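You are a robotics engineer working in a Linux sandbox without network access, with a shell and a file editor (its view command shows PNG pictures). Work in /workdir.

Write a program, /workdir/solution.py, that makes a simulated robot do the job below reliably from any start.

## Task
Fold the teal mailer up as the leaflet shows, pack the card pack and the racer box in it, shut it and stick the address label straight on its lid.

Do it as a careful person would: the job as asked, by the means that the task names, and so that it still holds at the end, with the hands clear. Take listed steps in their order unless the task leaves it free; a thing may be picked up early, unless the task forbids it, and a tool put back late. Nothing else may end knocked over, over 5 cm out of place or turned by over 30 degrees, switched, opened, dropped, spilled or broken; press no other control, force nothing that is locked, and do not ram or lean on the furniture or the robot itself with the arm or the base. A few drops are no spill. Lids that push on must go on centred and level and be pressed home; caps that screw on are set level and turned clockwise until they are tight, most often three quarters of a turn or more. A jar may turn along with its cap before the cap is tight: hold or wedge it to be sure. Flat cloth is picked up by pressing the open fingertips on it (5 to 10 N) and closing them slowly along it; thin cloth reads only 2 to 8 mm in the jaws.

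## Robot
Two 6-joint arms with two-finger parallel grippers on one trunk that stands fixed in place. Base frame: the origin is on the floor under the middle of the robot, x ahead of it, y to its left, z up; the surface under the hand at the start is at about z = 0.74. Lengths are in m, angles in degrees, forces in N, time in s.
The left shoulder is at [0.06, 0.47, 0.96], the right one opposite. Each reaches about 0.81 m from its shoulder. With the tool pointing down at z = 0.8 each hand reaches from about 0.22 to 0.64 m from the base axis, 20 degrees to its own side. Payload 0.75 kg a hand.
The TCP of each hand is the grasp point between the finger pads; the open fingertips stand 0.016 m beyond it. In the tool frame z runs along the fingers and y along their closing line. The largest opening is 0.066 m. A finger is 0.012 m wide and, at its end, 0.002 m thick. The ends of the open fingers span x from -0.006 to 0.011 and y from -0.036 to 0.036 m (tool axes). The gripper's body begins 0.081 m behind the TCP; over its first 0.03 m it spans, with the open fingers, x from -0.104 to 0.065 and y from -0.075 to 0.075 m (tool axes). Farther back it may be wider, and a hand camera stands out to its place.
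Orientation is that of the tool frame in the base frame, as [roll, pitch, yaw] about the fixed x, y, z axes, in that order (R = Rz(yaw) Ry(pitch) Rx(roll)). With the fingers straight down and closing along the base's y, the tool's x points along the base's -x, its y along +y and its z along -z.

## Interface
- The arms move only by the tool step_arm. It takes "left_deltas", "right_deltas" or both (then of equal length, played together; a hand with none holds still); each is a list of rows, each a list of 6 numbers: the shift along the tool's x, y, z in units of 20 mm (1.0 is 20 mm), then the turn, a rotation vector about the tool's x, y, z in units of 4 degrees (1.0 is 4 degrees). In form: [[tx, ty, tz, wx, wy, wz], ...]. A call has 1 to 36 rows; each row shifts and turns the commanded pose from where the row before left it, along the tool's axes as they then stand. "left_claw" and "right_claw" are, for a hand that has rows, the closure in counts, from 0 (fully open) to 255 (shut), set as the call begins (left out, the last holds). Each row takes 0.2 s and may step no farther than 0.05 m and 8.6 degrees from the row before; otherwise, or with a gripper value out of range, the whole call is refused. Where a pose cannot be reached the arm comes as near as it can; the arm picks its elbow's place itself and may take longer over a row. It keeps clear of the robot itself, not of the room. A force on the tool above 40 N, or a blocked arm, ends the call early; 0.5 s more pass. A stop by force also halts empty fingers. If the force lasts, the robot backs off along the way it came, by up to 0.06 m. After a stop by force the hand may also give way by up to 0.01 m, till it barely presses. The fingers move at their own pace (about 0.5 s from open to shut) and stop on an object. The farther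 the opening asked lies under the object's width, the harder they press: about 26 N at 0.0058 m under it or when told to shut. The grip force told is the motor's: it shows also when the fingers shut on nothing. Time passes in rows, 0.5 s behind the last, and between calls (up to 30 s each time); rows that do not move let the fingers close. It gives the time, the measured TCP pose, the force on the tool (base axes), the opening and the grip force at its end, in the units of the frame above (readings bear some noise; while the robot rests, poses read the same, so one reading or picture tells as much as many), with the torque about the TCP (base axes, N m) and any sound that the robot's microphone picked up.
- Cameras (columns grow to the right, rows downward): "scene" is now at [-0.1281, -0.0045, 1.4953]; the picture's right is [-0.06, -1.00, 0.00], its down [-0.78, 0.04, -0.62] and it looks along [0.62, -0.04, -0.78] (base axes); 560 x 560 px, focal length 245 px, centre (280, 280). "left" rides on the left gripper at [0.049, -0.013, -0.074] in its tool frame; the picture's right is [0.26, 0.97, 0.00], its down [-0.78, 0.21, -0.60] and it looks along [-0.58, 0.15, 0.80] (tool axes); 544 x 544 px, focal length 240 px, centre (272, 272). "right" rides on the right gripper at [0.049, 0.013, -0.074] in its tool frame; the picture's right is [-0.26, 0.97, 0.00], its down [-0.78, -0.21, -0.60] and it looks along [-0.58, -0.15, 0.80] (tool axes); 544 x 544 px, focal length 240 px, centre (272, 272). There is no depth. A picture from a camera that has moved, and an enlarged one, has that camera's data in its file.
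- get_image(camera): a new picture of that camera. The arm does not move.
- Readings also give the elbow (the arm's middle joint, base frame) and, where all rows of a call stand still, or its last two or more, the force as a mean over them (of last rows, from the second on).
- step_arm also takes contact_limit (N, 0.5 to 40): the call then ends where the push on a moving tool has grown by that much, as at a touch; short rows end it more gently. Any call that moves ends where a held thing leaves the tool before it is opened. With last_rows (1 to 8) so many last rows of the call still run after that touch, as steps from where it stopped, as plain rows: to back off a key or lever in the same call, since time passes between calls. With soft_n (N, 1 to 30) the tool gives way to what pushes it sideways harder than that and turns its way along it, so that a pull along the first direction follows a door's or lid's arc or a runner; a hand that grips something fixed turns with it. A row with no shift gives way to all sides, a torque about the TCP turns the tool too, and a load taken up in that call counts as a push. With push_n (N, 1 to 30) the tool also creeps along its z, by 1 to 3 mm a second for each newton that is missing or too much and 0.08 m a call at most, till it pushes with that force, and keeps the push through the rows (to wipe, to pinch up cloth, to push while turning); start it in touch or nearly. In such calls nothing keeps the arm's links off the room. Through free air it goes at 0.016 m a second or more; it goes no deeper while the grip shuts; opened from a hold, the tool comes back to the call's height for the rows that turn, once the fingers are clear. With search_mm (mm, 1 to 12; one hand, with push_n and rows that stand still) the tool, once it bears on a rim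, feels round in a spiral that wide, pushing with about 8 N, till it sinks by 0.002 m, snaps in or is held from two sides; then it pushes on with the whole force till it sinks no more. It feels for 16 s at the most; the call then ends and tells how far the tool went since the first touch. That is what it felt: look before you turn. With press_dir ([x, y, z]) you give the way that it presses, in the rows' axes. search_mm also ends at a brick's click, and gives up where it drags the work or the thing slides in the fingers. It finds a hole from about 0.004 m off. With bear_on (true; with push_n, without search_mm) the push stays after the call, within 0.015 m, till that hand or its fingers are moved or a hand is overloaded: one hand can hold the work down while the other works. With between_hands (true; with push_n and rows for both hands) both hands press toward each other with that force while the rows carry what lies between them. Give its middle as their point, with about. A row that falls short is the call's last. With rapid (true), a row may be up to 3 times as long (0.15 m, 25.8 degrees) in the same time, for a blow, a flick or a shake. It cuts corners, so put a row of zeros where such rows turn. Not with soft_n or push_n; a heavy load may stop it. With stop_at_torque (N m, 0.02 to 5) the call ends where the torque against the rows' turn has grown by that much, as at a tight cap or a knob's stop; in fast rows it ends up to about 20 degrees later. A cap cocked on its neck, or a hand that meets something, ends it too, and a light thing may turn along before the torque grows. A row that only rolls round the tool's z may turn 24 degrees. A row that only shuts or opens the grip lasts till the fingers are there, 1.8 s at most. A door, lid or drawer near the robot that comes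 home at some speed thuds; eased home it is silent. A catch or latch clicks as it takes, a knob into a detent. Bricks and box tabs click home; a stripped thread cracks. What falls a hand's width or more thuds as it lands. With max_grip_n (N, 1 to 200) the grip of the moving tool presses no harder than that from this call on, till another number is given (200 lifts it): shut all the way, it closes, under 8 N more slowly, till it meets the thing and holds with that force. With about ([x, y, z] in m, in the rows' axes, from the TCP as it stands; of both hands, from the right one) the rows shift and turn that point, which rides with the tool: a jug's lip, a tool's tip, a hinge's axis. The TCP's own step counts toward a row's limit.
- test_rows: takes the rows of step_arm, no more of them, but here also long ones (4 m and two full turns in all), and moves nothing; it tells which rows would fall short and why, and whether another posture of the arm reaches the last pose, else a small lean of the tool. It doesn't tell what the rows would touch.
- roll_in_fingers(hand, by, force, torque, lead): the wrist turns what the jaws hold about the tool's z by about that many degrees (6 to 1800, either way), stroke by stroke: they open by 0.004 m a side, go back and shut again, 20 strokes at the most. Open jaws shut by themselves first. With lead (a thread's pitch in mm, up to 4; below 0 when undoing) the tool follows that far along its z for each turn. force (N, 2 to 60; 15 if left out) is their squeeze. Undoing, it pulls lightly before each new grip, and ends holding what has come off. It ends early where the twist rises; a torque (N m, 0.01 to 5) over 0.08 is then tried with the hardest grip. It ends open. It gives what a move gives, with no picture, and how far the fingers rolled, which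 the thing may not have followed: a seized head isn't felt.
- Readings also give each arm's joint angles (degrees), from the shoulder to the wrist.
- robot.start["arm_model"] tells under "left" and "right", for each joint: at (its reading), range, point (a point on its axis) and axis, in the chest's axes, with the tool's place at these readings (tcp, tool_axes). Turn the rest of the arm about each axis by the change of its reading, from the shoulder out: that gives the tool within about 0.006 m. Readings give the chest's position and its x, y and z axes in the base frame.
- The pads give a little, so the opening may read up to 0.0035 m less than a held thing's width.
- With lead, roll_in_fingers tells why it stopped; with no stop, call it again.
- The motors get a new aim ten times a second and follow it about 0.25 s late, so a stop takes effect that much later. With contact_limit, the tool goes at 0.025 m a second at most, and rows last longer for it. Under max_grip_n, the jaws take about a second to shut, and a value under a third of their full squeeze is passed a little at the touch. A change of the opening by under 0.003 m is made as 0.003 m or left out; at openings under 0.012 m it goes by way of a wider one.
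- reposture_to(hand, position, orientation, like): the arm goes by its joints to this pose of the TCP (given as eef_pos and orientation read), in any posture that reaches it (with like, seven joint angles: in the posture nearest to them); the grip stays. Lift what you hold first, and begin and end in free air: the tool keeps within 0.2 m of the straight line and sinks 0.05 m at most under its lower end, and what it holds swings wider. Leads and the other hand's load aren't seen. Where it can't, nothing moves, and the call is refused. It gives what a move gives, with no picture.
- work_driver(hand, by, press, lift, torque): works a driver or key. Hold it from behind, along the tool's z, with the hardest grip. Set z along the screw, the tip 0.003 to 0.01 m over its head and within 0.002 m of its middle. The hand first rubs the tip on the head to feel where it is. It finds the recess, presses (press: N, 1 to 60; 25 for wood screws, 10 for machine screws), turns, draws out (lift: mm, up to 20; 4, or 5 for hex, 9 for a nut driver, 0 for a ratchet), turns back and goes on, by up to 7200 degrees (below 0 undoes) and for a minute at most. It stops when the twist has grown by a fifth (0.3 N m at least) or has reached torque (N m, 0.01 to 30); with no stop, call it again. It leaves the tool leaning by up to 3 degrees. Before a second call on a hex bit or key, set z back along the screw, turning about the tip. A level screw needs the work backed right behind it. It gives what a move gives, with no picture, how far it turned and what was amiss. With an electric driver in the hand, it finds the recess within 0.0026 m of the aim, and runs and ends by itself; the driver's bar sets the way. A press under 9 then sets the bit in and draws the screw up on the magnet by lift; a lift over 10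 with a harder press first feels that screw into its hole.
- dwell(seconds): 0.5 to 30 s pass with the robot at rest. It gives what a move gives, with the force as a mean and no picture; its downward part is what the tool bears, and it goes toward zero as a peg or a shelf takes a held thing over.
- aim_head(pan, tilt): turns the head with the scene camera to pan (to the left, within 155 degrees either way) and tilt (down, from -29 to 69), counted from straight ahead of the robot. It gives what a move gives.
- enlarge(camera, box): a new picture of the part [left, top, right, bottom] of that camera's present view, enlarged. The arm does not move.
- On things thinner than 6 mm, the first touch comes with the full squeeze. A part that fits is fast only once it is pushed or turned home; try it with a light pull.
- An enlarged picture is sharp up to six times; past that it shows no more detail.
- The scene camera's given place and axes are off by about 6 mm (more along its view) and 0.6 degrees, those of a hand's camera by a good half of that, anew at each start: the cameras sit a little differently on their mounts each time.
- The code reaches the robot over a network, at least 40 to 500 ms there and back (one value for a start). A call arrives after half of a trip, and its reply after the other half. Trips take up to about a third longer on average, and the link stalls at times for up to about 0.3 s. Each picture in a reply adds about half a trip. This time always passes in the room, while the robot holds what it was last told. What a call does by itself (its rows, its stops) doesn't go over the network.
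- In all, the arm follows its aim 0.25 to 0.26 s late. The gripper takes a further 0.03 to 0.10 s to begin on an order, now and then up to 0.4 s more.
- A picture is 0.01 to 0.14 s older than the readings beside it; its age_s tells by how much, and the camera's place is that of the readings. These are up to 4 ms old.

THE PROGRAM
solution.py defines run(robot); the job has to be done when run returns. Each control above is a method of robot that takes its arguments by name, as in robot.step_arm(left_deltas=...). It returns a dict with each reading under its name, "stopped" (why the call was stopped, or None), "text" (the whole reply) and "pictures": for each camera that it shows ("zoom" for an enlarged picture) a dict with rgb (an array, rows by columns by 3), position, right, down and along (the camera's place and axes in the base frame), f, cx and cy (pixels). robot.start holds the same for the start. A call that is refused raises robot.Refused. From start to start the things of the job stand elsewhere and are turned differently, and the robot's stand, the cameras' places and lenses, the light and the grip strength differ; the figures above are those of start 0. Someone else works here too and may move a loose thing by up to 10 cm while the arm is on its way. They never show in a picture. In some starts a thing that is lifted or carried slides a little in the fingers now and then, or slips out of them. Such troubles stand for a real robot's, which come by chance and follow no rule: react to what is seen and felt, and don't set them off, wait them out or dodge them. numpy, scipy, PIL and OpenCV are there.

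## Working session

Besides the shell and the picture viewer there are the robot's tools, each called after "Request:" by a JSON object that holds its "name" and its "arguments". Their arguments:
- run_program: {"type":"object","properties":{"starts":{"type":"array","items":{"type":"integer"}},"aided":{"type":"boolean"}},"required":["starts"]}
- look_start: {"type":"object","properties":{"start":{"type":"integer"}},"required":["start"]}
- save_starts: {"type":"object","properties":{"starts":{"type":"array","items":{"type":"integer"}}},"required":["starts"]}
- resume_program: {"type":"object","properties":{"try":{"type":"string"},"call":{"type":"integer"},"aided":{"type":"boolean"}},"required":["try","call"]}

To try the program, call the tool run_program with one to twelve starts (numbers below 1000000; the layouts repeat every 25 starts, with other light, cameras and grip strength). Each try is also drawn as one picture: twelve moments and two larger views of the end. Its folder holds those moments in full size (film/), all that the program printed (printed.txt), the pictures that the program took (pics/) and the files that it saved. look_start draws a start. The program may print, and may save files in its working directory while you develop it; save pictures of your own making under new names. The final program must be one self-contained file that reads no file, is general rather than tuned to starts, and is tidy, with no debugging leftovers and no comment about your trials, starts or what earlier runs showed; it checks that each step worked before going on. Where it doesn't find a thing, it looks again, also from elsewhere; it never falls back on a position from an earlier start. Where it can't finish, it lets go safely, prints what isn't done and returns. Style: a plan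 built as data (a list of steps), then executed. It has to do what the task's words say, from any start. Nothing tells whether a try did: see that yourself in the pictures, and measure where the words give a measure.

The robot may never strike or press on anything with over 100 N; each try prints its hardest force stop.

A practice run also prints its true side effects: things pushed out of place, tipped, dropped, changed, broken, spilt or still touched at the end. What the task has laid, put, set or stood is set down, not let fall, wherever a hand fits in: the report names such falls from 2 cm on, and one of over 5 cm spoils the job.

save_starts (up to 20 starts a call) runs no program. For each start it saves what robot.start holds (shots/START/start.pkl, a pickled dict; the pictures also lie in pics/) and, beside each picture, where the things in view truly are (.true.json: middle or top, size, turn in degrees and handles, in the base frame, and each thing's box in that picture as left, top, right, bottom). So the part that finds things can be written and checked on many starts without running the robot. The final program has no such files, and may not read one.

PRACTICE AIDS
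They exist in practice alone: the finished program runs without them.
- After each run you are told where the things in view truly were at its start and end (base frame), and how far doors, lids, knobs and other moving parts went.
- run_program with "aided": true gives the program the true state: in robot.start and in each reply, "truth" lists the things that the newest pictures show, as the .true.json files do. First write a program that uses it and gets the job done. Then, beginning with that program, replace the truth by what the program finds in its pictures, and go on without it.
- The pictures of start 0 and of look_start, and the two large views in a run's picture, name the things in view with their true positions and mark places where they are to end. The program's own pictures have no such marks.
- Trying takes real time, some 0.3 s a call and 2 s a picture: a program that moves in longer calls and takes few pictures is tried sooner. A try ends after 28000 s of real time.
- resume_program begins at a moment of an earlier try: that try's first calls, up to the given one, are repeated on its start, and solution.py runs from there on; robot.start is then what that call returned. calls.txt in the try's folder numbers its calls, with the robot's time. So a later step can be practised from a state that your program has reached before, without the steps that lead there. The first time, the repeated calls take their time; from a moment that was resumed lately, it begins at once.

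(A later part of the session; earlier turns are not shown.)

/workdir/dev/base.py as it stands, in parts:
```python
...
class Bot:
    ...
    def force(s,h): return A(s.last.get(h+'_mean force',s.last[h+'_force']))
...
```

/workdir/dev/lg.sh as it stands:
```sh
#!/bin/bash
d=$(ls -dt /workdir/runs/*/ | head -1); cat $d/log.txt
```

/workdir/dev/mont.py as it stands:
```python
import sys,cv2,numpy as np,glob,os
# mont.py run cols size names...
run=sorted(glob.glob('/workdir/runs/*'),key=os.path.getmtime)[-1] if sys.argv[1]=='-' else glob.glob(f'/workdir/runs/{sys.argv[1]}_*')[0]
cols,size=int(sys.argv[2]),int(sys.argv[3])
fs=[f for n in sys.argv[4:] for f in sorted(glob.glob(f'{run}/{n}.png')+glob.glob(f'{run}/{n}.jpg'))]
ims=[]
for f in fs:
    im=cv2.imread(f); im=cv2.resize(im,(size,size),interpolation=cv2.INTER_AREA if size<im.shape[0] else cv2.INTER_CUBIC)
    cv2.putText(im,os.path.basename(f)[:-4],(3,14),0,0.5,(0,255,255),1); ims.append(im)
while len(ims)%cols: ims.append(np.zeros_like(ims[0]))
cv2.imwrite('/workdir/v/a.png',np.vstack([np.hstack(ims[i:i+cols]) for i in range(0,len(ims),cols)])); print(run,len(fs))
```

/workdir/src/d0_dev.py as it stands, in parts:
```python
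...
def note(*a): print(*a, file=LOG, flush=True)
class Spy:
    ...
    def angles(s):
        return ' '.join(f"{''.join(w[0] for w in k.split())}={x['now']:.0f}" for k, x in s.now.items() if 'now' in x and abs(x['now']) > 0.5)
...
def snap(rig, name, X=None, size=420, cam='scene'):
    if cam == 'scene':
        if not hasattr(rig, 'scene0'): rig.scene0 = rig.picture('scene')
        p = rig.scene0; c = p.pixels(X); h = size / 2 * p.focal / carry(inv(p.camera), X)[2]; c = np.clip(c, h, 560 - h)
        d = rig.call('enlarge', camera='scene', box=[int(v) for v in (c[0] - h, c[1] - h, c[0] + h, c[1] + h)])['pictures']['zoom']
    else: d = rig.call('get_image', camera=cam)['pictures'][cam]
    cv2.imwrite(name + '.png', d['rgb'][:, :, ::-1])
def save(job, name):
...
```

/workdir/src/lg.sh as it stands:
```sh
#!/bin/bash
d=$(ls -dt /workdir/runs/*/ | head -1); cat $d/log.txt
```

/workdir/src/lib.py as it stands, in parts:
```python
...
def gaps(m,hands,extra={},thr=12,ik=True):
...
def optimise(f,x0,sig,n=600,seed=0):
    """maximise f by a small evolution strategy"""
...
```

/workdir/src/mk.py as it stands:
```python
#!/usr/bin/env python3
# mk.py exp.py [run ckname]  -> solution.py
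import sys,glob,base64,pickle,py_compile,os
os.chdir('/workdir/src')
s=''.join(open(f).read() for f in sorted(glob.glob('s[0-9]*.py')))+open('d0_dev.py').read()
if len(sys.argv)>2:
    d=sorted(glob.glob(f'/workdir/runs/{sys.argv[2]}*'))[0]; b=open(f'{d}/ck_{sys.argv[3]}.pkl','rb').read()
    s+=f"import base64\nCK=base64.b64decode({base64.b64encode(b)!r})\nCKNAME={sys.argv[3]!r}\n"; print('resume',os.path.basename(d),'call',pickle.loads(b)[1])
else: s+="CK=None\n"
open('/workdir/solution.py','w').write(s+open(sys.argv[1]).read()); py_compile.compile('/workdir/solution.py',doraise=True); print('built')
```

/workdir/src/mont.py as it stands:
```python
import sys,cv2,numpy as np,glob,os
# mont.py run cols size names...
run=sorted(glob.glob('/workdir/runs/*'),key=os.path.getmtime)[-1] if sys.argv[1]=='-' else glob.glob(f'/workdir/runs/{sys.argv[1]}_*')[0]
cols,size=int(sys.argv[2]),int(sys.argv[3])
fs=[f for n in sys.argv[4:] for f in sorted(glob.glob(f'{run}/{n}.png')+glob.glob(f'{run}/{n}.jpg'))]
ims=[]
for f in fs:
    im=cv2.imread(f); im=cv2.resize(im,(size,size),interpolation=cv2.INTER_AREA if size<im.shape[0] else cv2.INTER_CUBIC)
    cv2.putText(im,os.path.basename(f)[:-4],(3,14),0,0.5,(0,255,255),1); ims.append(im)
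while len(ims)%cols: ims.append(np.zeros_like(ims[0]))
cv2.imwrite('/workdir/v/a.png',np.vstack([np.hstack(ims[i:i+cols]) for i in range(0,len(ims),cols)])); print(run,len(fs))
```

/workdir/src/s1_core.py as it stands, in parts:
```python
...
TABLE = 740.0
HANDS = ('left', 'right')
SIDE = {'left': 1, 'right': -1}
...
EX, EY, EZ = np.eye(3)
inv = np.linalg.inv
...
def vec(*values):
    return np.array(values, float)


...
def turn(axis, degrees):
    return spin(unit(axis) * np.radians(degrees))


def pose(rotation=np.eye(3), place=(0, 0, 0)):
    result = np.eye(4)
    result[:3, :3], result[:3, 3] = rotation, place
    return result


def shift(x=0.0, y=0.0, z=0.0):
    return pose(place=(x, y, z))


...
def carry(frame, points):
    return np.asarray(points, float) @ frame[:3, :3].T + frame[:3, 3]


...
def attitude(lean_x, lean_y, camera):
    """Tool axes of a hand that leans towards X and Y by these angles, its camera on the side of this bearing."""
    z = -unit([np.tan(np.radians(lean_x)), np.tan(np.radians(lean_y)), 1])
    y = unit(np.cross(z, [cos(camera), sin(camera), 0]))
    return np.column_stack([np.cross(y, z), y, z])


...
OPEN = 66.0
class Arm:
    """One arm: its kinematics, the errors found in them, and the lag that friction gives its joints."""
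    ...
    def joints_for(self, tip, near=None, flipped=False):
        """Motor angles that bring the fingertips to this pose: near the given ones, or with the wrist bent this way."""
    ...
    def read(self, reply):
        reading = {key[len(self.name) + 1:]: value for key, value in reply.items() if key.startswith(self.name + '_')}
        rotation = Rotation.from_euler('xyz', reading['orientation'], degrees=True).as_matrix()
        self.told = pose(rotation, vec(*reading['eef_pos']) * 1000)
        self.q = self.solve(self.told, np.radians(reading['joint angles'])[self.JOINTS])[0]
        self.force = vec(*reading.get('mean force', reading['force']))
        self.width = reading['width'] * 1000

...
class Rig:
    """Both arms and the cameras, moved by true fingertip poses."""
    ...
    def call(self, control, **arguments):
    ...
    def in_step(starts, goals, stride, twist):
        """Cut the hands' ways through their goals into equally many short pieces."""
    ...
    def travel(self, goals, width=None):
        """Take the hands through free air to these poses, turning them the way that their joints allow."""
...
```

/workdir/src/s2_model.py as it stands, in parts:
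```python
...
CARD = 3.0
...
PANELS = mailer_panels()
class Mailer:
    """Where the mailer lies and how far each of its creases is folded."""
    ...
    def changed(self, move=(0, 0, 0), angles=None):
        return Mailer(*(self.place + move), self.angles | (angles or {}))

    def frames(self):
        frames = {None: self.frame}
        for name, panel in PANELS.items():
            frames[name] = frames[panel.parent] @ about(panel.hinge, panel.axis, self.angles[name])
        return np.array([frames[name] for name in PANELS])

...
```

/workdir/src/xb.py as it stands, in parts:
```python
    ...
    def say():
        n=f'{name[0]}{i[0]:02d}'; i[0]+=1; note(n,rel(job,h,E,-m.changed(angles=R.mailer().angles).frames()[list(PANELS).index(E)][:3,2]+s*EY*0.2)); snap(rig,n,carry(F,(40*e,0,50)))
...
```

```bash
cd /workdir/src; cat >> lib.py <<'E'
class DryRig(Rig):
    """kinematic stand-in that reports reach and clearance"""
    def __init__(s,job,thr=6):
        s.job=job; s.arm={h:Arm(h,start(13)) for h in HANDS}; s.thr=thr; s.heard=''; s.n=0; s.extra={}; s.skip=(); s.frames=[]; s.robot=None
        for h in HANDS: s.anchor(h,park_pose(h))
    def anchor(s,h,tip,flipped=False):
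        a=s.arm[h]; a.q=a.joints_for(tip,flipped=flipped); a.goal=tip; a.synced=True
    def settle(s,*a,**k): pass
    def grip(s,h,w,**k): s.arm[h].width=w
    def move(s,goals,stride=25.0,width=None,force=None,free=False,rest=1,**o):
        goals={h:g if isinstance(g,list) else [g] for h,g in goals.items()}
        ways=s.in_step({h:s.arm[h].goal for h in goals},goals,20,8); out={}
        for h,w in (width or {}).items(): s.arm[h].width=w
        for i in range(1,len(next(iter(ways.values())))):
            for h in ways:
                a=s.arm[h]; q=a.joints_for(ways[h][i],a.q); j=np.degrees(np.abs(q-a.q).max()); a.q=q; a.goal=ways[h][i]
                mg=np.degrees(np.minimum(q-a.limits[:,0],a.limits[:,1]-q))
                if mg.min()<8: out[f'{h[0]}.IK{mg.argmin()}']=min(out.get(f'{h[0]}.IK{mg.argmin()}',99),round(mg.min()))
                if j>25: out[f'{h[0]}.jump']=round(j)
            for k,v in gaps(s.job.mailer,{h:(a.goal,a.width) for h,a in s.arm.items()},s.extra,30,False).items():
                two='-r.' in k
                if (v<s.thr or two and v<25) and not any(k[2]=='f' and k.endswith('-'+x) for x in s.skip): out[k]=min(out.get(k,99),v)
        s.n+=1; s.frames.append((s.job.mailer,{h:(a.goal,a.width) for h,a in s.arm.items()}))
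        if out: print(s.n,' '.join(f'{k}={v}' for k,v in out.items()))
def dry(m,thr=6):
    j=object.__new__(Job); j.mailer=m; j.rig=DryRig(j,thr); j.look=lambda *a,**k:None; j.say=lambda *a,**k:None; return j
E
cat > s4_job.py <<'E'


# ---------------------------------------------------------------- the job

def park_pose(hand):
    side = SIDE[hand]
    return pose(attitude(0, 0, 180 * side), (330, 330 * side, TABLE + 250))


def finger(axes, place, outward, width=OPEN):
    """Pose of a hand whose finger on the outward side ends at this place."""
    return pose(axes, place) @ shift(0, -np.sign(axes[:, 1] @ outward) * width / 2, 0)


def on_panel(mailer, panel, point, bearing, rise, camera):
    """Pose of a hand with its fingertips on both sides of a point of a panel.

    Seen on the flat blank, the hand lies towards this bearing and rises from the card by this angle, with its
    camera to the left (1) or the right (-1) of the bearing.
    """
    frame = mailer.frames()[list(PANELS).index(panel)]
    return frame @ pose(turn(EZ, bearing) @ turn(EY, -rise) @ np.column_stack([camera * EY, -camera * EZ, -EX]), point)


def raised(tip, height):
    return shift(z=height) @ tip


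def at_level(tip, level):
    return raised(tip, TABLE + level - tip[2, 3])


def drawn_back(tip, distance):
    return tip @ shift(z=-distance)


def grounded(tip, level, width=0.0):
    """This pose, lifted or lowered till the lowest corner of its fingertips is at this level over the table."""
    low = tip[2, 3] - 5.2 * abs(tip[2, 0]) - (width / 2 + 1) * abs(tip[2, 1])
    return raised(tip, TABLE + level - low)


def through(keys, steps=3):
    """Rows of numbers that lead evenly through the given rows, the first one left out."""
    keys = np.array(keys, float)
    return [a + (b - a) * share for a, b in zip(keys, keys[1:]) for share in np.linspace(0, 1, steps + 1)[1:]]


class Job:
    def __init__(self, robot):
        self.rig = Rig(robot)
        self.mailer = None

    def axes(self, lean_x, lean_y, camera):
        """Tool axes given in the mailer's frame."""
        return self.mailer.frame[:3, :3] @ attitude(lean_x, lean_y, camera)

    def park(self, *hands):
        for hand in hands:
            arm = self.rig.arm[hand]
            if arm.flipped or not arm.synced:
                self.rig.move({hand: pose(arm.goal[:3, :3], park_pose(hand)[:3, 3])}, stride=35)
                self.rig.anchor(hand, park_pose(hand))
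        self.rig.travel({hand: park_pose(hand) for hand in hands})

    def leave(self, *hands, back=90):
        """Lift the hands off what they touch, draw them back and park them."""
        lifted = {hand: raised(self.rig.arm[hand].goal, 8) for hand in hands}
        self.rig.move({hand: [tip, drawn_back(tip, back), at_level(drawn_back(tip, back), max(
            150, drawn_back(tip, back)[2, 3] - TABLE))] for hand, tip in lifted.items()})
        self.park(*hands)

    def press(self, hand, tip, newtons, width=0.0):
        """Set the fingertips down from just above and press."""
        self.rig.move({hand: raised(tip, 5)}, free=True, width={hand: width})
        self.rig.settle(hand)
        self.rig.move({hand: tip}, stride=3, force={hand: -newtons * EZ})

    def hold_down(self, hand, point, axes, width=0.0, above=150):
        """Pin the card to the table at this point of the mailer's frame."""
        tip = grounded(pose(axes, carry(self.mailer.frame, (*point, 0))), CARD, width)
        self.rig.travel({hand: at_level(drawn_back(tip, min(above, 70)), above)}, {hand: width})
        self.rig.move({hand: drawn_back(tip, 30)}, free=True)
        self.press(hand, tip, 10, width)

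    def drag(self, target):
        rig, start = self.rig, self.mailer
        hand = 'left' if start.place[1] + target.place[1] > 0 else 'right'
        grip = pose(attitude(0, 0, 180 * SIDE[hand]), (30, 0, CARD))
        way = [Mailer(*(start.place + share * (target.place - start.place))).frame @ grip for share in np.linspace(0, 1, 9)]
        rig.travel({hand: raised(way[0], 60)}, {hand: OPEN})
        self.press(hand, way[0], 5, OPEN)
        rig.move({hand: way[1:]}, stride=10, force={hand: -5 * EZ})
        behind = (way[-1] - rig.arm[hand].tip)[:2, 3]
        rig.move({hand: shift(*np.clip(behind, -15, 15)) @ way[-1]}, stride=5, force={hand: -5 * EZ})
        rig.move({hand: [way[-1], raised(way[-1], 60)]}, free=True)
        self.park(hand)
        self.mailer = start.changed(target.place - start.place)

    def pry(self, hand, crease, panel, point, outward, camera, tops, lean=0.0, above=60):
        """Raise a flap that lies on the table: press a finger against its edge and lift, a little more each time.

        The flap springs back to a little above the table, so the next bite gets under it. The hand ends there.
        """
        rig, flat = self.rig, self.mailer.changed(angles={crease: 0})
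        way = flat.frame[:3, :3] @ outward
        axes = self.axes(*(6 * outward[:2] + (lean, 0)), camera)

        def at(angle, beyond=0.0):
            spot = flat.changed(angles={crease: angle}).spot(panel, point + beyond * outward)
            return raised(finger(axes, spot, way), -0.5 + 5.2 * abs(axes[2, 0]))

        rig.travel({hand: raised(at(0, 5), above)}, {hand: OPEN})
        rig.move({hand: raised(at(0, 5), 6)}, free=True)
        rig.settle(hand)
        rig.move({hand: at(0, 5)}, stride=4)
        for top in tops:
            rig.move({hand: at(0)}, stride=4, force={hand: -5 * way}, rest=2)
            rig.move({hand: [at(top * share) for share in (0.33, 0.67, 1)]}, stride=6, force={hand: -5 * way})
            self.say(hand, panel, way)  # dev
            rig.move({hand: [at(0.8 * top, 7), at(0.4 * top, 7), raised(at(0, 5), 3), at(0, 5)]}, stride=10)
            self.say(hand, panel, way)  # dev

    def sweep(self, hand, panel, creases, keys, outward, width=OPEN, **options):
        """Lead a fingertip along with a folding panel.

        Each key holds the angles of the creases, the fingertip's place on the flat blank and the hand's attitude.
        """
        way = []
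        for key in through(keys[:1] + keys)[2:]:
            spot = self.mailer.changed(angles=dict(zip(creases, key))).spot(panel, key[-6:-3])
            way.append(finger(self.axes(*key[-3:]), spot, self.mailer.frame[:3, :3] @ outward, width))
        self.rig.move({hand: way}, **{'stride': 12} | options)
        self.say(hand, panel, self.mailer.frame[:3, :3] @ outward)  # dev


# ---------------------------------------------------------------- folding

def raise_handle(job):
    """Stand the right back ear up, to serve as a handle for the back wall."""
    ear = 'right back ear'
    job.hold_down('left', (-15, -35), job.axes(0, 30, 90), above=60)
    job.pry('right', ear, ear, vec(92, -142.5, 0), -EY, -180, (22, 40))
    job.sweep('right', ear, [ear], [(angle, 92, -reach, under, 0, -lean, -180) for angle, reach, under, lean in (
        (0, 138, 1, 6), (20, 136, -12, 6), (40, 136, -8, 10), (70, 134, -1, 20), (112, 134, -1, 18))], -EY, rest=2)
    job.sweep('right', ear, [ear], [(90, 92, -138, -1, 0, -22, -180), (60, 92, -160, -8, 0, -25, -180)], -EY, stride=18)


def swing_back_wall(job, reach, bearing, keys, flipped=False, move=(0, 0, 0)):
    """Pinch the right back ear and turn the wall with it through these angles of wall and ear."""
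    rig, wall, ear = job.rig, 'back wall', 'right back ear'

    def grip(angle, bend, share=0.0, back=0.0):
        mailer = job.mailer.changed(share * vec(*move), {wall: angle, ear: bend})
        return drawn_back(on_panel(mailer, ear, (100, -reach, CARD / 2), bearing, 0, -1), back)

    now = job.mailer.angles[wall], job.mailer.angles[ear]
    if flipped:
        rig.anchor('right', grip(*now, back=130), True)
    rig.move({'right': grip(*now, back=150 - reach + 10)}, width={'right': 34}, free=True)
    rig.move({'right': grip(*now)}, stride=15, free=True)
    job.say('right', ear, EZ)  # dev
    rig.grip('right', 0)
    job.say('right', ear, EZ)  # dev
    rig.move({'right': [grip(*key) for key in through([(*now, 0)] + keys)]}, stride=10, rest=2)
    job.say('right', ear, EZ)  # dev
    return grip
E
cat >> d0_dev.py <<'E'
def rel(job,h,panel,outward):
    R=job.rig.robot; a=job.rig.arm[h]; m=R.mailer(); t=a.tip; t=t@shift(0,np.sign(t[:3,1]@outward)*a.width/2,0)
    return f"{R.angles()} at {(m.place).round()} tip {carry(inv(m.frames()[list(PANELS).index(panel)]),t[:3,3]).round(1)} F {a.force.round()} w {a.width:.1f}"
SAID=[0]; SNAP=[True]
def _say(job,h='right',panel='floor',outward=EZ):
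    n=f's{SAID[0]:02d}'; SAID[0]+=1
    if SNAP[0]: snap(job.rig,n,carry(job.mailer.frame,(0,0,60)))
    note(n,rel(job,h,panel,outward))
Job.say=_say
def _look(job,*a,**k):
    job.rig.call('get_image',camera='scene'); job.mailer=job.rig.robot.mailer()
Job.look=_look
E
cat > x5.py <<'E'
def steps(job,expect):
    rig=job.rig
    raise_handle(job); expect({'right back ear':56})
    g=swing_back_wall(job,108,-58,[(20,50,0),(45,28,0),(75,0,0)])
    job.leave('left')
    rig.move({'right':[g(*k) for k in through([(75,0),(97,0),(45,10)])]},stride=10); rig.grip('right',34); job.say()
    rig.move({'right':g(45,10,back=120)}); job.park('right'); expect({'right back ear':16,'back wall':42},'b1')
    mv=vec(365,0,0)-job.mailer.place
    g=swing_back_wall(job,84,-48,[(60,0,0),(100,0,1),(140,0,1)],True,mv)
    rig.move({'right':[g(*k,1) for k in through([(140,0),(86,0)])]},stride=15); rig.grip('right',34); job.say()
    rig.move({'right':g(86,0,1,back=130)}); job.park('right'); expect({'right back ear':3,'back wall':86},'b2'); job.say()
E
cat > xr.py <<'E'
@guarded
def run(job):
    def expect(a,ck=None,place=None):
        job.look()
        if ck: save(job,ck)
    steps(job,expect)
E
cat > dry.py <<'E'
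from lib import *
import sys
exec(open(sys.argv[1]).read())
j=dry(eval(sys.argv[2]),6); j.rig.skip=sys.argv[3].split(',') if len(sys.argv)>3 else ()
def expect(a,ck=None,place=None): j.mailer=Mailer(*(j.mailer.place if place is None else place),j.mailer.angles|a); print('--',ck)
steps(j,expect)
E
python3 dry.py x5.py 'Mailer(303,0,0)' rbe,floor,bw
```

```text
14 l.d405-r.cube=23 l.rail-r.f+=14
15 l.d405-r.cube=23
-- None
-- b1
25 r.f--rw=5 r.rail-rw=5 r.d405-rw=3
26 r.f+-rw=0 r.f--rw=0 r.d405-rw=4 r.rail-rw=3 r.f--lid=0 r.f+-lid=0 r.rail-table=3 r.rail-rwt=4 r.rail-riw=0
27 r.f--lid=0 r.f--rw=0 r.f+-lid=0 r.f+-rw=0
28 r.f--rw=0
-- b2
```

```bash
cd /workdir/src; sed -i 's/(100, -reach, CARD \/ 2)/(103, -reach, CARD \/ 2)/' s4_job.py; sed -i 's/job,84,-48/job,85,-56/; s/(140,0,1)/(136,0,1)/; s/(140,0),/(136,0),/' x5.py; python3 dry.py x5.py 'Mailer(303,0,0)' rbe,floor,bw,lid,rw; cat x5.py xr.py > /tmp/x.py; python3 mk.py /tmp/x.py 027 drag
```

```text
14 l.d405-r.cube=23 l.rail-r.f+=14
15 l.d405-r.cube=23
-- None
-- b1
26 r.rail-table=5 r.rail-riw=2
-- b2
resume 027_start13 call 57
built
```

Request:
{"name": "resume_program", "arguments": {"try": "027_start13", "call": 57, "aided": true}}

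```text
start 13: the program ran to its end; ended at 230 s after 58 calls; force stops 0; side effects: none; picture: runs/038_start13/film.png
truly, at the start (base frame, m): teal mailer middle [0.348, 0.0, 0.741], turned -90.0 degrees; card pack middle [0.345, 0.323, 0.758], turned -6.0 degrees; teal mailer inside top [0.352, 0.0, 0.743], turned -90.0 degrees; racer box middle [0.365, 0.452, 0.76], turned -13.0 degrees; address label middle [0.278, -0.348, 0.815], turned -99.0 degrees; teal mailer right outer wall middle [0.347, -0.126, 0.741], turned to -0.0 degrees (shut 90.0, open 0.0); teal mailer left inner wall middle [0.348, 0.197, 0.741], turned to 0.0 degrees (shut 90.0, open 0.0); teal mailer right wall top middle [0.347, -0.162, 0.741], turned to 0.0 degrees (shut 90.0, open 0.0); teal mailer right front ear middle [0.26, -0.115, 0.741], turned to -0.0 degrees (shut 90.0, open 0.0); teal mailer left wall top middle [0.348, 0.162, 0.741], turned to 0.0 degrees (shut 90.0, open 0.0); teal mailer right back ear middle [0.435, -0.115, 0.741], turned to 0.0 degrees (shut 90.0, open 0.0); teal mailer right inner wall middle [0.347, -0.197, 0.741], turned to 0.0 degrees (shut 90.0, open 0.0); teal mailer left outer wall middle [0.348, 0.126, 0.741], turned to -0.0 degrees (shut 90.0, open 0.0); teal mailer front wall middle [0.259, 0.0, 0.741], turned to 0.0 degrees (shut 90.0, open 0.0); teal mailer back wall middle [0.437, 0.0, 0.741], turned to -0.0 degrees (shut 90.0, open 0.0); teal mailer left back ear middle [0.436, 0.115, 0.741], turned to 0.0 degrees (shut 90.0, open 0.0)
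truly, at the end (base frame, m): teal mailer middle [0.36, 0.0, 0.741], turned -92.0 degrees; card pack middle [0.345, 0.323, 0.758], turned -6.0 degrees; teal mailer inside top [0.364, -0.001, 0.743], turned -92.0 degrees; racer box middle [0.365, 0.452, 0.76], turned -13.0 degrees; address label middle [0.278, -0.348, 0.815], turned -99.0 degrees; label feeder middle [0.319, -0.355, 0.777], turned -99.0 degrees; order board middle [0.355, 0.392, 0.744], turned -9.0 degrees; teal mailer right inner wall middle [0.355, -0.197, 0.742], turned to 0.0 degrees (shut 90.0, open 0.0); teal mailer right lid wing middle [0.463, -0.109, 0.851], turned to 1.5 degrees (shut 90.0, open 0.0); teal mailer left inner wall middle [0.365, 0.197, 0.742], turned to 0.0 degrees (shut 90.0, open 0.0); teal mailer left lid wing middle [0.47, 0.103, 0.851], turned to 0.0 degrees (shut 90.0, open 0.0); teal mailer right wall top middle [0.356, -0.162, 0.742], turned to 0.2 degrees (shut 90.0, open 0.0); teal mailer left wall top middle [0.364, 0.161, 0.742], turned to 0.0 degrees (shut 90.0, open 0.0); teal mailer right back ear middle [0.42, -0.116, 0.773], turned to 16.8 degrees (shut 90.0, open 0.0); teal mailer right outer wall middle [0.357, -0.126, 0.742], turned to 0.4 degrees (shut 90.0, open 0.0); teal mailer left back ear middle [0.433, 0.113, 0.77], turned to -0.0 degrees (shut 90.0, open 0.0)
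truly, parts that move: teal mailer right outer wall turns from 90 (shut) to 0 (open) degrees: -0 at the start, -0.1 to 0.8 on the way, 0.4 at the end; teal mailer left inner wall turns from 90 (shut) to 0 (open) degrees: 0 at the start, 0 to 0 on the way, 0 at the end; teal mailer right wall top turns from 90 (shut) to 0 (open) degrees: 0 at the start, 0 to 0.2 on the way, 0.2 at the end; teal mailer right front ear turns from 90 (shut) to 0 (open) degrees: -0 at the start, -0 to 1 on the way, 1 at the end; teal mailer left wall top turns from 90 (shut) to 0 (open) degrees: 0 at the start, 0 to 0 on the way, 0 at the end; teal mailer right back ear turns from 90 (shut) to 0 (open) degrees: 0 at the start, 0 to 106.6 on the way, 16.8 at the end; teal mailer right inner wall turns from 90 (shut) to 0 (open) degrees: 0 at the start, 0 to 0 on the way, 0 at the end; teal mailer left outer wall turns from 90 (shut) to 0 (open) degrees: -0 at the start, -0 to -0 on the way, 0 at the end
```

```bash
cd /workdir/src; ./lg.sh | cut -c1-220; python3 mont.py - 5 300 's0[6-9]' 's1*'
```

```text
s00 rbe=19 at [304.   3.   3.] tip [  93.4 -141.8    0.8] F [ 0. -5. -7.] w 66.1
s01 rbe=4 at [304.   2.   3.] tip [  91.3 -145.3   -3.4] F [-4. -5.  4.] w 66.1
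s02 rbe=48 at [304.   2.   3.] tip [  91.7 -138.4   -1.6] F [ 1. -2. -6.] w 66.1
s03 rbe=21 at [304.   2.   3.] tip [  91.8 -142.   -19.8] F [3. 3. 8.] w 66.1
s04 rbe=107 at [304.   2.   3.] tip [  93.  -133.4    1. ] F [ -8. -10.   2.] w 66.1
s05 rbe=55 at [304.   2.   3.] tip [  91.5 -159.7   -1.6] F [10. 10. -5.] w 66.1
s06 rbe=55 at [304.   2.   3.] tip [ 102.7 -107.7   19.8] F [2. 2. 3.] w 33.8
s07 rbe=55 at [304.   2.   4.] tip [ 100.7 -108.     1.4] F [3. 1. 3.] w 1.9
s08 rbe=1 bw=74 at [304.   1.   3.] tip [ 101.5 -107.5    1.8] F [-2.  0.  1.] w 1.9
s09 rbe=17 bw=38 fw=1 at [303.   1.   3.] tip [  75.1 -105.2   46.6] F [-7. -3.  4.] w 33.8
== checkpoint b1 call 98 t 199.5
s10 rbe=17 bw=38 at [303.   1.   3.] tip [102.2 -84.5  18.1] F [-8. -5.  6.] w 33.8
s11 rbe=25 rw=6 bw=37 l=1 at [304.   2.   3.] tip [102.4 -85.5   5.2] F [-9. -5.  5.] w 3.8
s12 rw=1 bw=134 rfe=1 fw=1 at [363.   2.   1.] tip [102.8 -85.5  -0.9] F [2. 2. 5.] w 2.3
s13 rbe=17 rw=2 bw=72 rfe=1 fw=1 at [362.   0.   0.] tip [ 45.8 -86.   48.3] F [-7. -4.  4.] w 34.2
== checkpoint b2 call 114 t 229.7
s14 rw=2 rbe=17 at [360.   0.  -2.] tip [ -18.3 -313.9  251.5] F [ 2.  0. -3.] w 34.2
/workdir/runs/038_start13 9
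```

View /workdir/v/a.png

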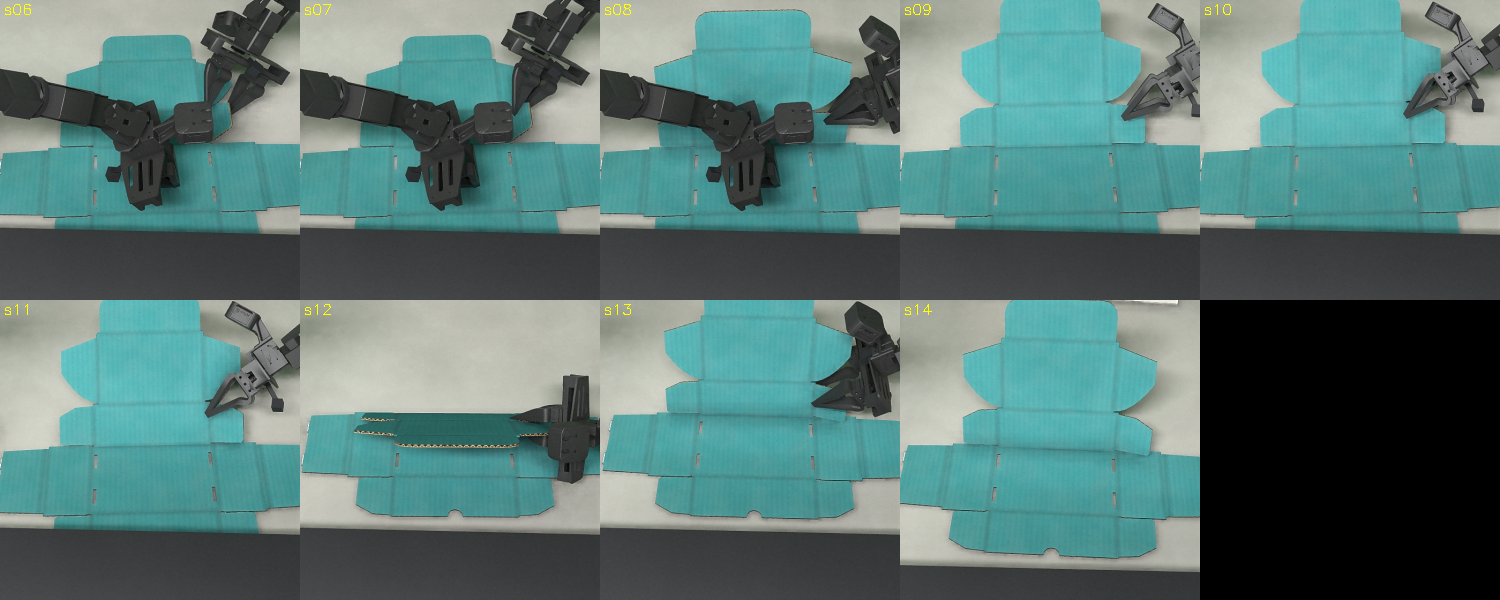

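```bash
cd /workdir/src; cat > x6.py <<'E'
def steps(job,expect):
    rig=job.rig
    mv=vec(365,0,0)-job.mailer.place
    g=swing_back_wall(job,85,-56,[(60,0,0),(100,0,1),(136,0,1)],True,mv)
    rig.call('dwell',seconds=28); job.say()
    rig.move({'right':[g(*k,1) for k in through([(136,0),(76,0)])]},stride=15); rig.grip('right',50); job.say()
    rig.call('dwell',seconds=20); job.say()
E
cat x6.py xr.py > /tmp/x.py; python3 mk.py /tmp/x.py 038 b1
```

```text
resume 038_start13 call 98
built
```

Request:
{"name": "resume_program", "arguments": {"try": "038_start13", "call": 98, "aided": true}}

```text
start 13: the program ran to its end; ended at 271 s after 16 calls; force stops 0; side effects: none; picture: runs/039_start13/film.png
truly, at the start (base frame, m): teal mailer middle [0.348, 0.0, 0.741], turned -90.0 degrees; card pack middle [0.345, 0.323, 0.758], turned -6.0 degrees; teal mailer inside top [0.352, 0.0, 0.743], turned -90.0 degrees; racer box middle [0.365, 0.452, 0.76], turned -13.0 degrees; address label middle [0.278, -0.348, 0.815], turned -99.0 degrees; teal mailer right outer wall middle [0.347, -0.126, 0.741], turned to -0.0 degrees (shut 90.0, open 0.0); teal mailer left inner wall middle [0.348, 0.197, 0.741], turned to 0.0 degrees (shut 90.0, open 0.0); teal mailer right wall top middle [0.347, -0.162, 0.741], turned to 0.0 degrees (shut 90.0, open 0.0); teal mailer right front ear middle [0.26, -0.115, 0.741], turned to -0.0 degrees (shut 90.0, open 0.0); teal mailer left wall top middle [0.348, 0.162, 0.741], turned to 0.0 degrees (shut 90.0, open 0.0); teal mailer right back ear middle [0.435, -0.115, 0.741], turned to 0.0 degrees (shut 90.0, open 0.0); teal mailer right inner wall middle [0.347, -0.197, 0.741], turned to 0.0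 degrees (shut 90.0, open 0.0); teal mailer left outer wall middle [0.348, 0.126, 0.741], turned to -0.0 degrees (shut 90.0, open 0.0); teal mailer front wall middle [0.259, 0.0, 0.741], turned to 0.0 degrees (shut 90.0, open 0.0); teal mailer back wall middle [0.437, 0.0, 0.741], turned to -0.0 degrees (shut 90.0, open 0.0); teal mailer left back ear middle [0.436, 0.115, 0.741], turned to 0.0 degrees (shut 90.0, open 0.0)
truly, at the end (base frame, m): teal mailer middle [0.364, 0.0, 0.741], turned -90.0 degrees; card pack middle [0.345, 0.323, 0.758], turned -6.0 degrees; teal mailer inside top [0.368, 0.0, 0.743], turned -90.0 degrees; racer box middle [0.365, 0.452, 0.76], turned -13.0 degrees; address label middle [0.278, -0.348, 0.815], turned -99.0 degrees; teal mailer right back ear middle [0.422, -0.114, 0.773], turned to 15.8 degrees (shut 90.0, open 0.0); teal mailer right lid wing middle [0.451, -0.106, 0.858], turned to 1.3 degrees (shut 90.0, open 0.0); teal mailer right outer wall middle [0.364, -0.126, 0.742], turned to 0.5 degrees (shut 90.0, open 0.0); teal mailer back wall middle [0.429, 0.0, 0.773], turned to 75.1 degrees (shut 90.0, open 0.0); teal mailer right wall top middle [0.364, -0.162, 0.742], turned to 0.3 degrees (shut 90.0, open 0.0); teal mailer lid middle [0.451, 0.0, 0.858], turned to 0.4 degrees (shut 90.0, open 0.0); teal mailer right inner wall middle [0.364, -0.197, 0.743], turned to 0.1 degrees (shut 90.0, open 0.0); teal mailer right front ear middle [0.277, -0.115, 0.743], turned to 1.0 degrees (shut 90.0, open 0.0); teal mailer tuck flap middle [0.472, 0.0, 0.939], turned to 0.0 degrees (shut 90.0, open 0.0); teal mailer front wall middle [0.276, 0.0, 0.742], turned to 1.2 degrees (shut 90.0, open 0.0); teal mailer left lid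 wing middle [0.451, 0.106, 0.858], turned to 0.0 degrees (shut 90.0, open 0.0)
truly, parts that move: teal mailer right outer wall turns from 90 (shut) to 0 (open) degrees: -0 at the start, -0 to 0.6 on the way, 0.5 at the end; teal mailer left inner wall turns from 90 (shut) to 0 (open) degrees: 0 at the start, 0 to 0 on the way, -0 at the end; teal mailer right wall top turns from 90 (shut) to 0 (open) degrees: 0 at the start, 0 to 0.3 on the way, 0.3 at the end; teal mailer right front ear turns from 90 (shut) to 0 (open) degrees: -0 at the start, -0 to 1 on the way, 1 at the end; teal mailer left wall top turns from 90 (shut) to 0 (open) degrees: 0 at the start, 0 to 0 on the way, -0 at the end; teal mailer right back ear turns from 90 (shut) to 0 (open) degrees: 0 at the start, -0.5 to 106.6 on the way, 15.8 at the end; teal mailer right inner wall turns from 90 (shut) to 0 (open) degrees: 0 at the start, 0 to 0.1 on the way, 0.1 at the end; teal mailer left outer wall turns from 90 (shut) to 0 (open) degrees: -0 at the start, -0 to -0 on the way, 0 at the end
```

```bash
cd /workdir/src; ./lg.sh | cut -c1-220
```

```text
s00 rbe=17 bw=38 at [303.   1.   3.] tip [102.5 -84.4  18.1] F [-8. -6.  6.] w 33.8
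s01 rbe=26 rw=6 bw=37 l=1 at [304.   2.   3.] tip [102.6 -85.7   5.3] F [-8. -5.  5.] w 4.2
s02 rw=1 bw=134 rfe=1 fw=1 at [364.   2.   1.] tip [104.1 -85.6  -1. ] F [3. 2. 4.] w 2.3
s03 rw=1 bw=135 rfe=1 fw=1 at [364.   0.   0.] tip [ 25.7 -84.7  35. ] F [1. 1. 4.] w 2.3
s04 rbe=16 rw=1 bw=75 rfe=1 fw=1 at [364.   0.   0.] tip [ 44.3 -86.   50.9] F [-6. -3.  3.] w 49.8
s05 rbe=16 rw=1 bw=75 rfe=1 fw=1 at [364.   0.   0.] tip [ 44.9 -85.4  51.4] F [-4. -2.  2.] w 49.8
```

```bash
cd /workdir/src; cat > x6.py <<'E'
def steps(job,expect):
    rig=job.rig; SNAP[0]=False
    mv=vec(365,0,0)-job.mailer.place
    g=swing_back_wall(job,85,-56,[(60,0,0),(100,0,1),(136,0,1)],True,mv)
    for t,back in ((0,66),(3,68),(7,70),(20,74),(60,76),(120,78)):
        for k in range(0,t,30): rig.call('dwell',seconds=min(30,t-k))
        job.say()
        rig.move({'right':[g(*k,1) for k in through([(136,0),(back,0)])]},stride=15); rig.grip('right',40); snap(rig,'z',carry(job.mailer.frame,(90,0,60))); note(t); job.say()
        rig.grip('right',0); rig.move({'right':[g(*k,1) for k in through([(back,0),(136,0)])]},stride=15)
E
cat x6.py xr.py > /tmp/x.py; python3 mk.py /tmp/x.py 038 b1
```

```text
resume 038_start13 call 98
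built
```

Request:
{"name": "resume_program", "arguments": {"try": "038_start13", "call": 98, "aided": true}}

```text
start 13: the program ran to its end; ended at 493 s after 45 calls; force stops 0; side effects: order box back is still touched; order box right back ear is still touched; picture: runs/040_start13/film.png
truly, at the start (base frame, m): teal mailer middle [0.348, 0.0, 0.741], turned -90.0 degrees; card pack middle [0.345, 0.323, 0.758], turned -6.0 degrees; teal mailer inside top [0.352, 0.0, 0.743], turned -90.0 degrees; racer box middle [0.365, 0.452, 0.76], turned -13.0 degrees; address label middle [0.278, -0.348, 0.815], turned -99.0 degrees; teal mailer right outer wall middle [0.347, -0.126, 0.741], turned to -0.0 degrees (shut 90.0, open 0.0); teal mailer left inner wall middle [0.348, 0.197, 0.741], turned to 0.0 degrees (shut 90.0, open 0.0); teal mailer right wall top middle [0.347, -0.162, 0.741], turned to 0.0 degrees (shut 90.0, open 0.0); teal mailer right front ear middle [0.26, -0.115, 0.741], turned to -0.0 degrees (shut 90.0, open 0.0); teal mailer left wall top middle [0.348, 0.162, 0.741], turned to 0.0 degrees (shut 90.0, open 0.0); teal mailer right back ear middle [0.435, -0.115, 0.741], turned to 0.0 degrees (shut 90.0, open 0.0); teal mailer right inner wall middle [0.347, -0.197, 0.741], turned to 0.0 degrees (shut 90.0, open 0.0); teal mailer left outer wall middle [0.348, 0.126, 0.741], turned to -0.0 degrees (shut 90.0, open 0.0); teal mailer front wall middle [0.259, 0.0, 0.741], turned to 0.0 degrees (shut 90.0, open 0.0); teal mailer back wall middle [0.437, 0.0, 0.741], turned to -0.0 degrees (shut 90.0, open 0.0); teal mailer left back ear middle [0.436, 0.115, 0.741], turned to 0.0 degrees (shut 90.0, open 0.0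)
truly, at the end (base frame, m): teal mailer middle [0.363, 0.008, 0.742], turned -88.0 degrees; card pack middle [0.345, 0.323, 0.758], turned -6.0 degrees; teal mailer inside top [0.367, 0.008, 0.744], turned -88.0 degrees; racer box middle [0.365, 0.452, 0.76], turned -13.0 degrees; address label middle [0.278, -0.348, 0.815], turned -99.0 degrees; teal mailer right back ear middle [0.4, -0.106, 0.765], turned to 0.2 degrees (shut 90.0, open 0.0); teal mailer right outer wall middle [0.366, -0.118, 0.742], turned to -0.1 degrees (shut 90.0, open 0.0); teal mailer right lid wing middle [0.338, -0.099, 0.828], turned to 1.2 degrees (shut 90.0, open 0.0); teal mailer right wall top middle [0.367, -0.154, 0.742], turned to 0.2 degrees (shut 90.0, open 0.0); teal mailer right inner wall middle [0.368, -0.189, 0.742], turned to 0.1 degrees (shut 90.0, open 0.0); teal mailer back wall middle [0.396, 0.009, 0.766], turned to 133.9 degrees (shut 90.0, open 0.0); teal mailer right front ear middle [0.278, -0.109, 0.743], turned to 0.9 degrees (shut 90.0, open 0.0); teal mailer lid middle [0.336, 0.007, 0.828], turned to -0.2 degrees (shut 90.0, open 0.0); teal mailer front wall middle [0.274, 0.006, 0.742], turned to 1.2 degrees (shut 90.0, open 0.0); teal mailer tuck flap middle [0.277, 0.006, 0.889], turned to 0.0 degrees (shut 90.0, open 0.0); teal mailer left lid wing middle [0.333, 0.113, 0.829], turned to 0.0 degrees (shut 90.0, open 0.0)
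truly, parts that move: teal mailer right outer wall turns from 90 (shut) to 0 (open) degrees: -0 at the start, -0.6 to 0.8 on the way, -0.1 at the end; teal mailer left inner wall turns from 90 (shut) to 0 (open) degrees: 0 at the start, 0 to 0 on the way, -0 at the end; teal mailer right wall top turns from 90 (shut) to 0 (open) degrees: 0 at the start, 0 to 0.3 on the way, 0.2 at the end; teal mailer right front ear turns from 90 (shut) to 0 (open) degrees: -0 at the start, -0 to 1.1 on the way, 0.9 at the end; teal mailer left wall top turns from 90 (shut) to 0 (open) degrees: 0 at the start, 0 to 0 on the way, -0 at the end; teal mailer right back ear turns from 90 (shut) to 0 (open) degrees: 0 at the start, -0.1 to 24.3 on the way, 0.2 at the end; teal mailer right inner wall turns from 90 (shut) to 0 (open) degrees: 0 at the start, 0 to 0.1 on the way, 0.1 at the end; teal mailer left outer wall turns from 90 (shut) to 0 (open) degrees: -0 at the start, -0 to -0 on the way, -0 at the end
```

```bash
cd /workdir/src; ./lg.sh | cut -c1-70
```

```text
s00 rbe=17 bw=38 at [303.   1.   3.] tip [102.8 -83.9  18.5] F [-9. -6
s01 rbe=24 rw=6 bw=37 l=2 at [305.   2.   3.] tip [102.6 -84.7   6. ] 
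s02 rw=1 bw=134 rfe=1 l=1 fw=1 at [365.   1.   1.] tip [104.6 -84.4  -
s03 rw=1 bw=134 rfe=1 l=1 fw=1 at [365.   1.   1.] tip [ 24.6 -84.4  3
0
s04 rbe=17 rw=1 row=1 bw=64 l=1 rfe=1 fw=1 at [366.   0.  -1.] tip [ 5
s05 rw=1 bw=134 rfe=1 fw=1 at [364.   1.   1.] tip [ 25.9 -86.   36.1]
3
s06 rbe=17 rw=1 bw=67 rfe=1 fw=1 at [366.   0.   0.] tip [ 54.9 -86.8 
s07 rw=1 bw=134 rfe=1 fw=1 at [365.   2.   0.] tip [ 26.  -86.8  36. ]
7
s08 rbe=16 rw=1 bw=69 rfe=1 fw=1 at [366.   2.   0.] tip [ 53.6 -88.  
s09 rw=1 bw=134 rfe=1 fw=1 at [364.   3.   0.] tip [ 26.1 -87.9  35. ]
20
s10 rbe=16 rw=1 bw=73 rfe=1 fw=1 at [363.   2.   1.] tip [ 51.5 -88.4 
s11 rw=1 bw=135 rfe=1 fw=1 at [365.   4.   1.] tip [ 24.2 -89.   35.5]
60
s12 rbe=16 rw=1 bw=75 rfe=1 fw=1 at [363.   4.   1.] tip [ 48.6 -90.  
s13 rw=1 bw=135 rfe=1 fw=1 at [364.   6.   0.] tip [ 26.2 -90.7  34.4]
120
s14 rbe=16 rw=1 bw=75 rfe=1 fw=1 at [362.   3.   2.] tip [ 47.6 -90.6 
```

```bash
cd /workdir/src; cat >> lib.py <<'E'
def worst(m,hands,skip=(),extra={}):
    g=gaps(m,hands,extra,thr=60)
    g={k:(-50 if v<0 else v*2) if 'IK' in k else v-20*('-r.' in k) for k,v in g.items() if not any(k[2]=='f' and k.endswith('-'+x) for x in skip)}
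    k=min(g,key=g.get) if g else None
    return (g[k],k) if g else (60,None)
E
cat > o5.py <<'E'
from lib import *
m=Mailer(365,0,0)
def f(x,show=False):
    r=[]
    for th in (90,110,130,160):
        mm=m.changed(angles={'back wall':th}); G=pose(attitude(*x[:3]),mm.spot('back wall',(110,x[3],-2)))
        H={'left':(G,0)}
        w=worst(mm,H,('bw','floor')); r.append(w)
        if th==130:
            g=gaps(mm,H|{'right':(on_panel(mm,'right back ear',(103,-85,1.5),-56,0,-1),3)},thr=60,ik=False); r.append(min([(v-20,k) for k,v in g.items() if '-r.' in k]+[(60,'')]))
    if show: print(np.round(x),r)
    return min(v for v,k in r)-0.2*abs(x[3])
for x0 in ((35,35,150,0),(35,35,90,0)):
    b=optimise(f,x0,(8,8,25,10),200); f(b[1],True)
E
time python3 o5.py
```

```text
[17. 31. 77.  0.] [(0, 'l.f--lid'), (0, 'l.rail-lid'), (5, 'l.f--lid'), (35, 'l.f+-r.f+'), (8, 'l.f--lid')]
[17. 31. 17.  0.] [(0, 'l.f+-lid'), (0, 'l.f+-lid'), (2, 'l.f--lid'), (36, 'l.f--r.f-'), (5, 'l.f--lid')]
real	0m15.786s
user	0m15.584s
sys	0m0.221s
```

```bash
cd /workdir/src; sed -i 's/for th in (90,110,130,160)/for th in (105,130,160)/; s/(110,x\[3\],-2)/(108,x[3],-12)/' o5.py; python3 o5.py
```

```text
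[32. 36. 69.  0.] [(13, 'l.f--lid'), (15, 'l.f--lid'), (31, 'l.f+-r.f-'), (16, 'l.f--lid')]
[31. 37. 65. -2.] [(12, 'l.f--lid'), (15, 'l.f--lid'), (34, 'l.f--r.f-'), (16, 'l.f--lid')]
```

```bash
cd /workdir/src; python3 - <<'E'
s=open('s4_job.py').read()
a=s.index("def swing_back_wall"); s=s[:a]+'''def pinch_back_wall(job, reach, bearing, move=(0, 0, 0), flipped=False):
    """Pinch the back wall by its right ear. Returns the hand's pose for any angles of wall and ear."""
    rig, wall, ear = job.rig, 'back wall', 'right back ear'

    def grip(angle, bend, share=0.0, back=0.0):
        mailer = job.mailer.changed(share * vec(*move), {wall: angle, ear: bend})
        return drawn_back(on_panel(mailer, ear, (103, -reach, CARD / 2), bearing, 0, -1), back)

    now = job.mailer.angles[wall], job.mailer.angles[ear] * (reach > 90)
    if flipped:
        rig.anchor('right', grip(*now, back=130), True)
    rig.move({'right': grip(*now, back=160 - reach)}, width={'right': 34}, free=True)
    rig.move({'right': grip(*now)}, stride=15, free=True)
    rig.grip('right', 0)
    job.say('right', ear, EZ)  # dev
    return grip


def lift_back_wall(job):
    rig = job.rig
    grip = pinch_back_wall(job, 108, -58)
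    rig.move({'right': [grip(*key) for key in through([(0, job.mailer.angles['right back ear']), (20, 50), (45, 28), (75, 0)])]}, stride=10)
    job.leave('left')
    rig.move({'right': [grip(*key) for key in through([(75, 0), (97, 0), (45, 10)])]}, stride=10)
    rig.move({'right': [grip(45, 10)] * 3 + [grip(45, 10, back=120)]}, width={'right': 34})
    job.park('right')


def crease_back_wall(job, angle):
    """Fold the back wall well over, first by its ear and then with the other hand on its back."""
    rig, wall, now = job.rig, 'back wall', job.mailer.angles['back wall']
    move = WORKPLACE - job.mailer.place
    grip = pinch_back_wall(job, 85, -56, move, True)
    rig.move({'right': [grip(*key) for key in through([(now, 0, 0), (max(now, 60), 0, 0), (105, 0, 1), (130, 0, 1)])]}, stride=10)
    job.mailer = job.mailer.changed(move, {wall: 128})

    def behind(angle, off=0.0):
        return pose(job.axes(32, 36, 70), job.mailer.changed(angles={wall: angle}).spot(wall, (108, 0, -3 - off)))

    rig.travel({'left': drawn_back(behind(128, 15), 100)}, {'left': 0})
    rig.move({'left': [behind(128, 15), behind(128)]}, stride=15, free=True)
    down = {'left': -2 * EZ}
    rig.move({'left': behind(131)}, stride=3, force=down)
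    job.say('left', wall)  # dev
    rig.move({'right': [grip(130, 0, 1)] * 3 + [grip(130, 0, 1, 130)]}, width={'right': 24})
    job.park('right')
    job.say('left', wall)  # dev
    rig.move({'left': [behind(*key) for key in through([[131], [angle]])]}, stride=5, force=down)
    rig.call('dwell', seconds=15)
    job.say('left', wall)  # dev
    rig.move({'left': [behind(*key) for key in through([[angle], [120]])]}, stride=8, force=down, rest=0)
    rig.move({'left': [behind(100, 5), behind(85, 25), drawn_back(behind(85, 25), 100)]}, stride=30)
    job.park('left')


def crease_front_wall(job, angle):
    rig, wall = job.rig, 'front wall'
    job.hold_down('left', (18, 35), job.axes(-18, 35, 0))
    job.pry('right', wall, wall, vec(-121.4, -30, 0), -EX, 90, (22, 40))
    rig.grip('right', 30)
    keys = [(0, 118, 1, 6, 0), (20, 114, -12, 6, 0), (40, 114, -8, 10, 5), (70, 112, -1, 20, 15), (110, 110, -1, 25, 20), (angle, 108, -1, 25, 20)]
    job.sweep('right', wall, [wall], [(a, -reach, -30, under, -lean, -side, 90) for a, reach, under, lean, side in keys], -EX, 30)
    rig.call('dwell', seconds=15)
    job.say('right', wall, -EX)  # dev
    job.sweep('right', wall, [wall], [(a, -110, -30, -1, -25, -20, 90) for a in (angle, 120, 70)], -EX, 30)
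    job.leave('right', 'left')


WORKPLACE = vec(365, 0, 0)
'''
open('s4_job.py','w').write(s)
E
cat > x6.py <<'E'
def steps(job,expect):
    crease_back_wall(job,150); expect({'back wall':86,'right back ear':16},'b2'); job.say()
    crease_front_wall(job,150); expect({'front wall':86},'f'); job.say()
E
cat >> lib.py <<'E'
DryRig.call=lambda *a,**k:None
E
python3 dry.py x6.py "Mailer(303,0,0,{'back wall':38})" rbe,floor,bw,lid,rw,fw
```

```text
2 r.rail-table=-7
7 r.d405-rw=0Traceback (most recent call last):
  File "/workdir/src/dry.py", line 6, in <module>
    steps(j,expect)
    ~~~~~^^^^^^^^^^
  File "<string>", line 2, in steps
  File "/workdir/src/s4_job.py", line 200, in crease_back_wall
    rig.move({'left': [behind(100, 5), behind(85, 25), drawn_back(behind(85, 25), 100)]}, stride=30)
    ~~~~~~~~^^^^^^^^^^^^^^^^^^^^^^^^^^^^^^^^^^^^^^^^^^^^^^^^^^^^^^^^^^^^^^^^^^^^^^^^^^^^^^^^^^^^^^^^
  File "/workdir/src/lib.py", line 81, in move
    a=s.arm[h]; q=a.joints_for(ways[h][i],a.q); j=np.degrees(np.abs(q-a.q).max()); a.q=q; a.goal=ways[h][i]
                  ~~~~~~~~~~~~^^^^^^^^^^^^^^^^
  File "/workdir/src/s1_core.py", line 190, in joints_for
    raise Setback(f'the {self.name} hand cannot reach {tip[:3, 3].round()}')
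lib.Setback: the left hand cannot reach [439.   0. 792.]
```

```bash
cd /workdir/src; python3 - <<'E'
s=open('s4_job.py').read()
s=s.replace("def pinch_back_wall(job, reach, bearing, move","def pinch_back_wall(job, now, reach, bearing, move")
s=s.replace("    now = job.mailer.angles[wall], job.mailer.angles[ear] * (reach > 90)\n","")
s=s.replace("pinch_back_wall(job, 108, -58)","pinch_back_wall(job, (0, job.mailer.angles['right back ear']), 108, -58)")
s=s.replace("rig, wall, now = job.rig, 'back wall', job.mailer.angles['back wall']","rig, wall, now = job.rig, 'back wall', max(job.mailer.angles['back wall'], 46)")
s=s.replace("pinch_back_wall(job, 85,","pinch_back_wall(job, (now, 0), 85,")
s=s.replace("job.axes(32, 36, 70)","job.axes(30, 42, 70)").replace("(108, 0, -3 - off)","(108, 30, -3 - off)")
open('s4_job.py','w').write(s)
E
python3 dry.py x6.py "Mailer(303,0,0,{'back wall':38})" rbe,floor,bw,lid,rw,fw
```

```text
7 r.d405-rw=0
10 l.f--lw=0 l.rail-lw=3
-- b2Traceback (most recent call last):
  File "/workdir/src/dry.py", line 6, in <module>
    steps(j,expect)
    ~~~~~^^^^^^^^^^
  File "<string>", line 3, in steps
  File "/workdir/src/s4_job.py", line 205, in crease_front_wall
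    job.hold_down('left', (18, 35), job.axes(-18, 35, 0))
    ~~~~~~~~~~~~~^^^^^^^^^^^^^^^^^^^^^^^^^^^^^^^^^^^^^^^^
  File "/workdir/src/s4_job.py", line 83, in hold_down
    self.rig.move({hand: drawn_back(tip, 30)}, free=True)
    ~~~~~~~~~~~~~^^^^^^^^^^^^^^^^^^^^^^^^^^^^^^^^^^^^^^^^
  File "/workdir/src/lib.py", line 81, in move
    a=s.arm[h]; q=a.joints_for(ways[h][i],a.q); j=np.degrees(np.abs(q-a.q).max()); a.q=q; a.goal=ways[h][i]
                  ~~~~~~~~~~~~^^^^^^^^^^^^^^^^
  File "/workdir/src/s1_core.py", line 190, in joints_for
    raise Setback(f'the {self.name} hand cannot reach {tip[:3, 3].round()}')
lib.Setback: the left hand cannot reach [371.  61. 821.]
```

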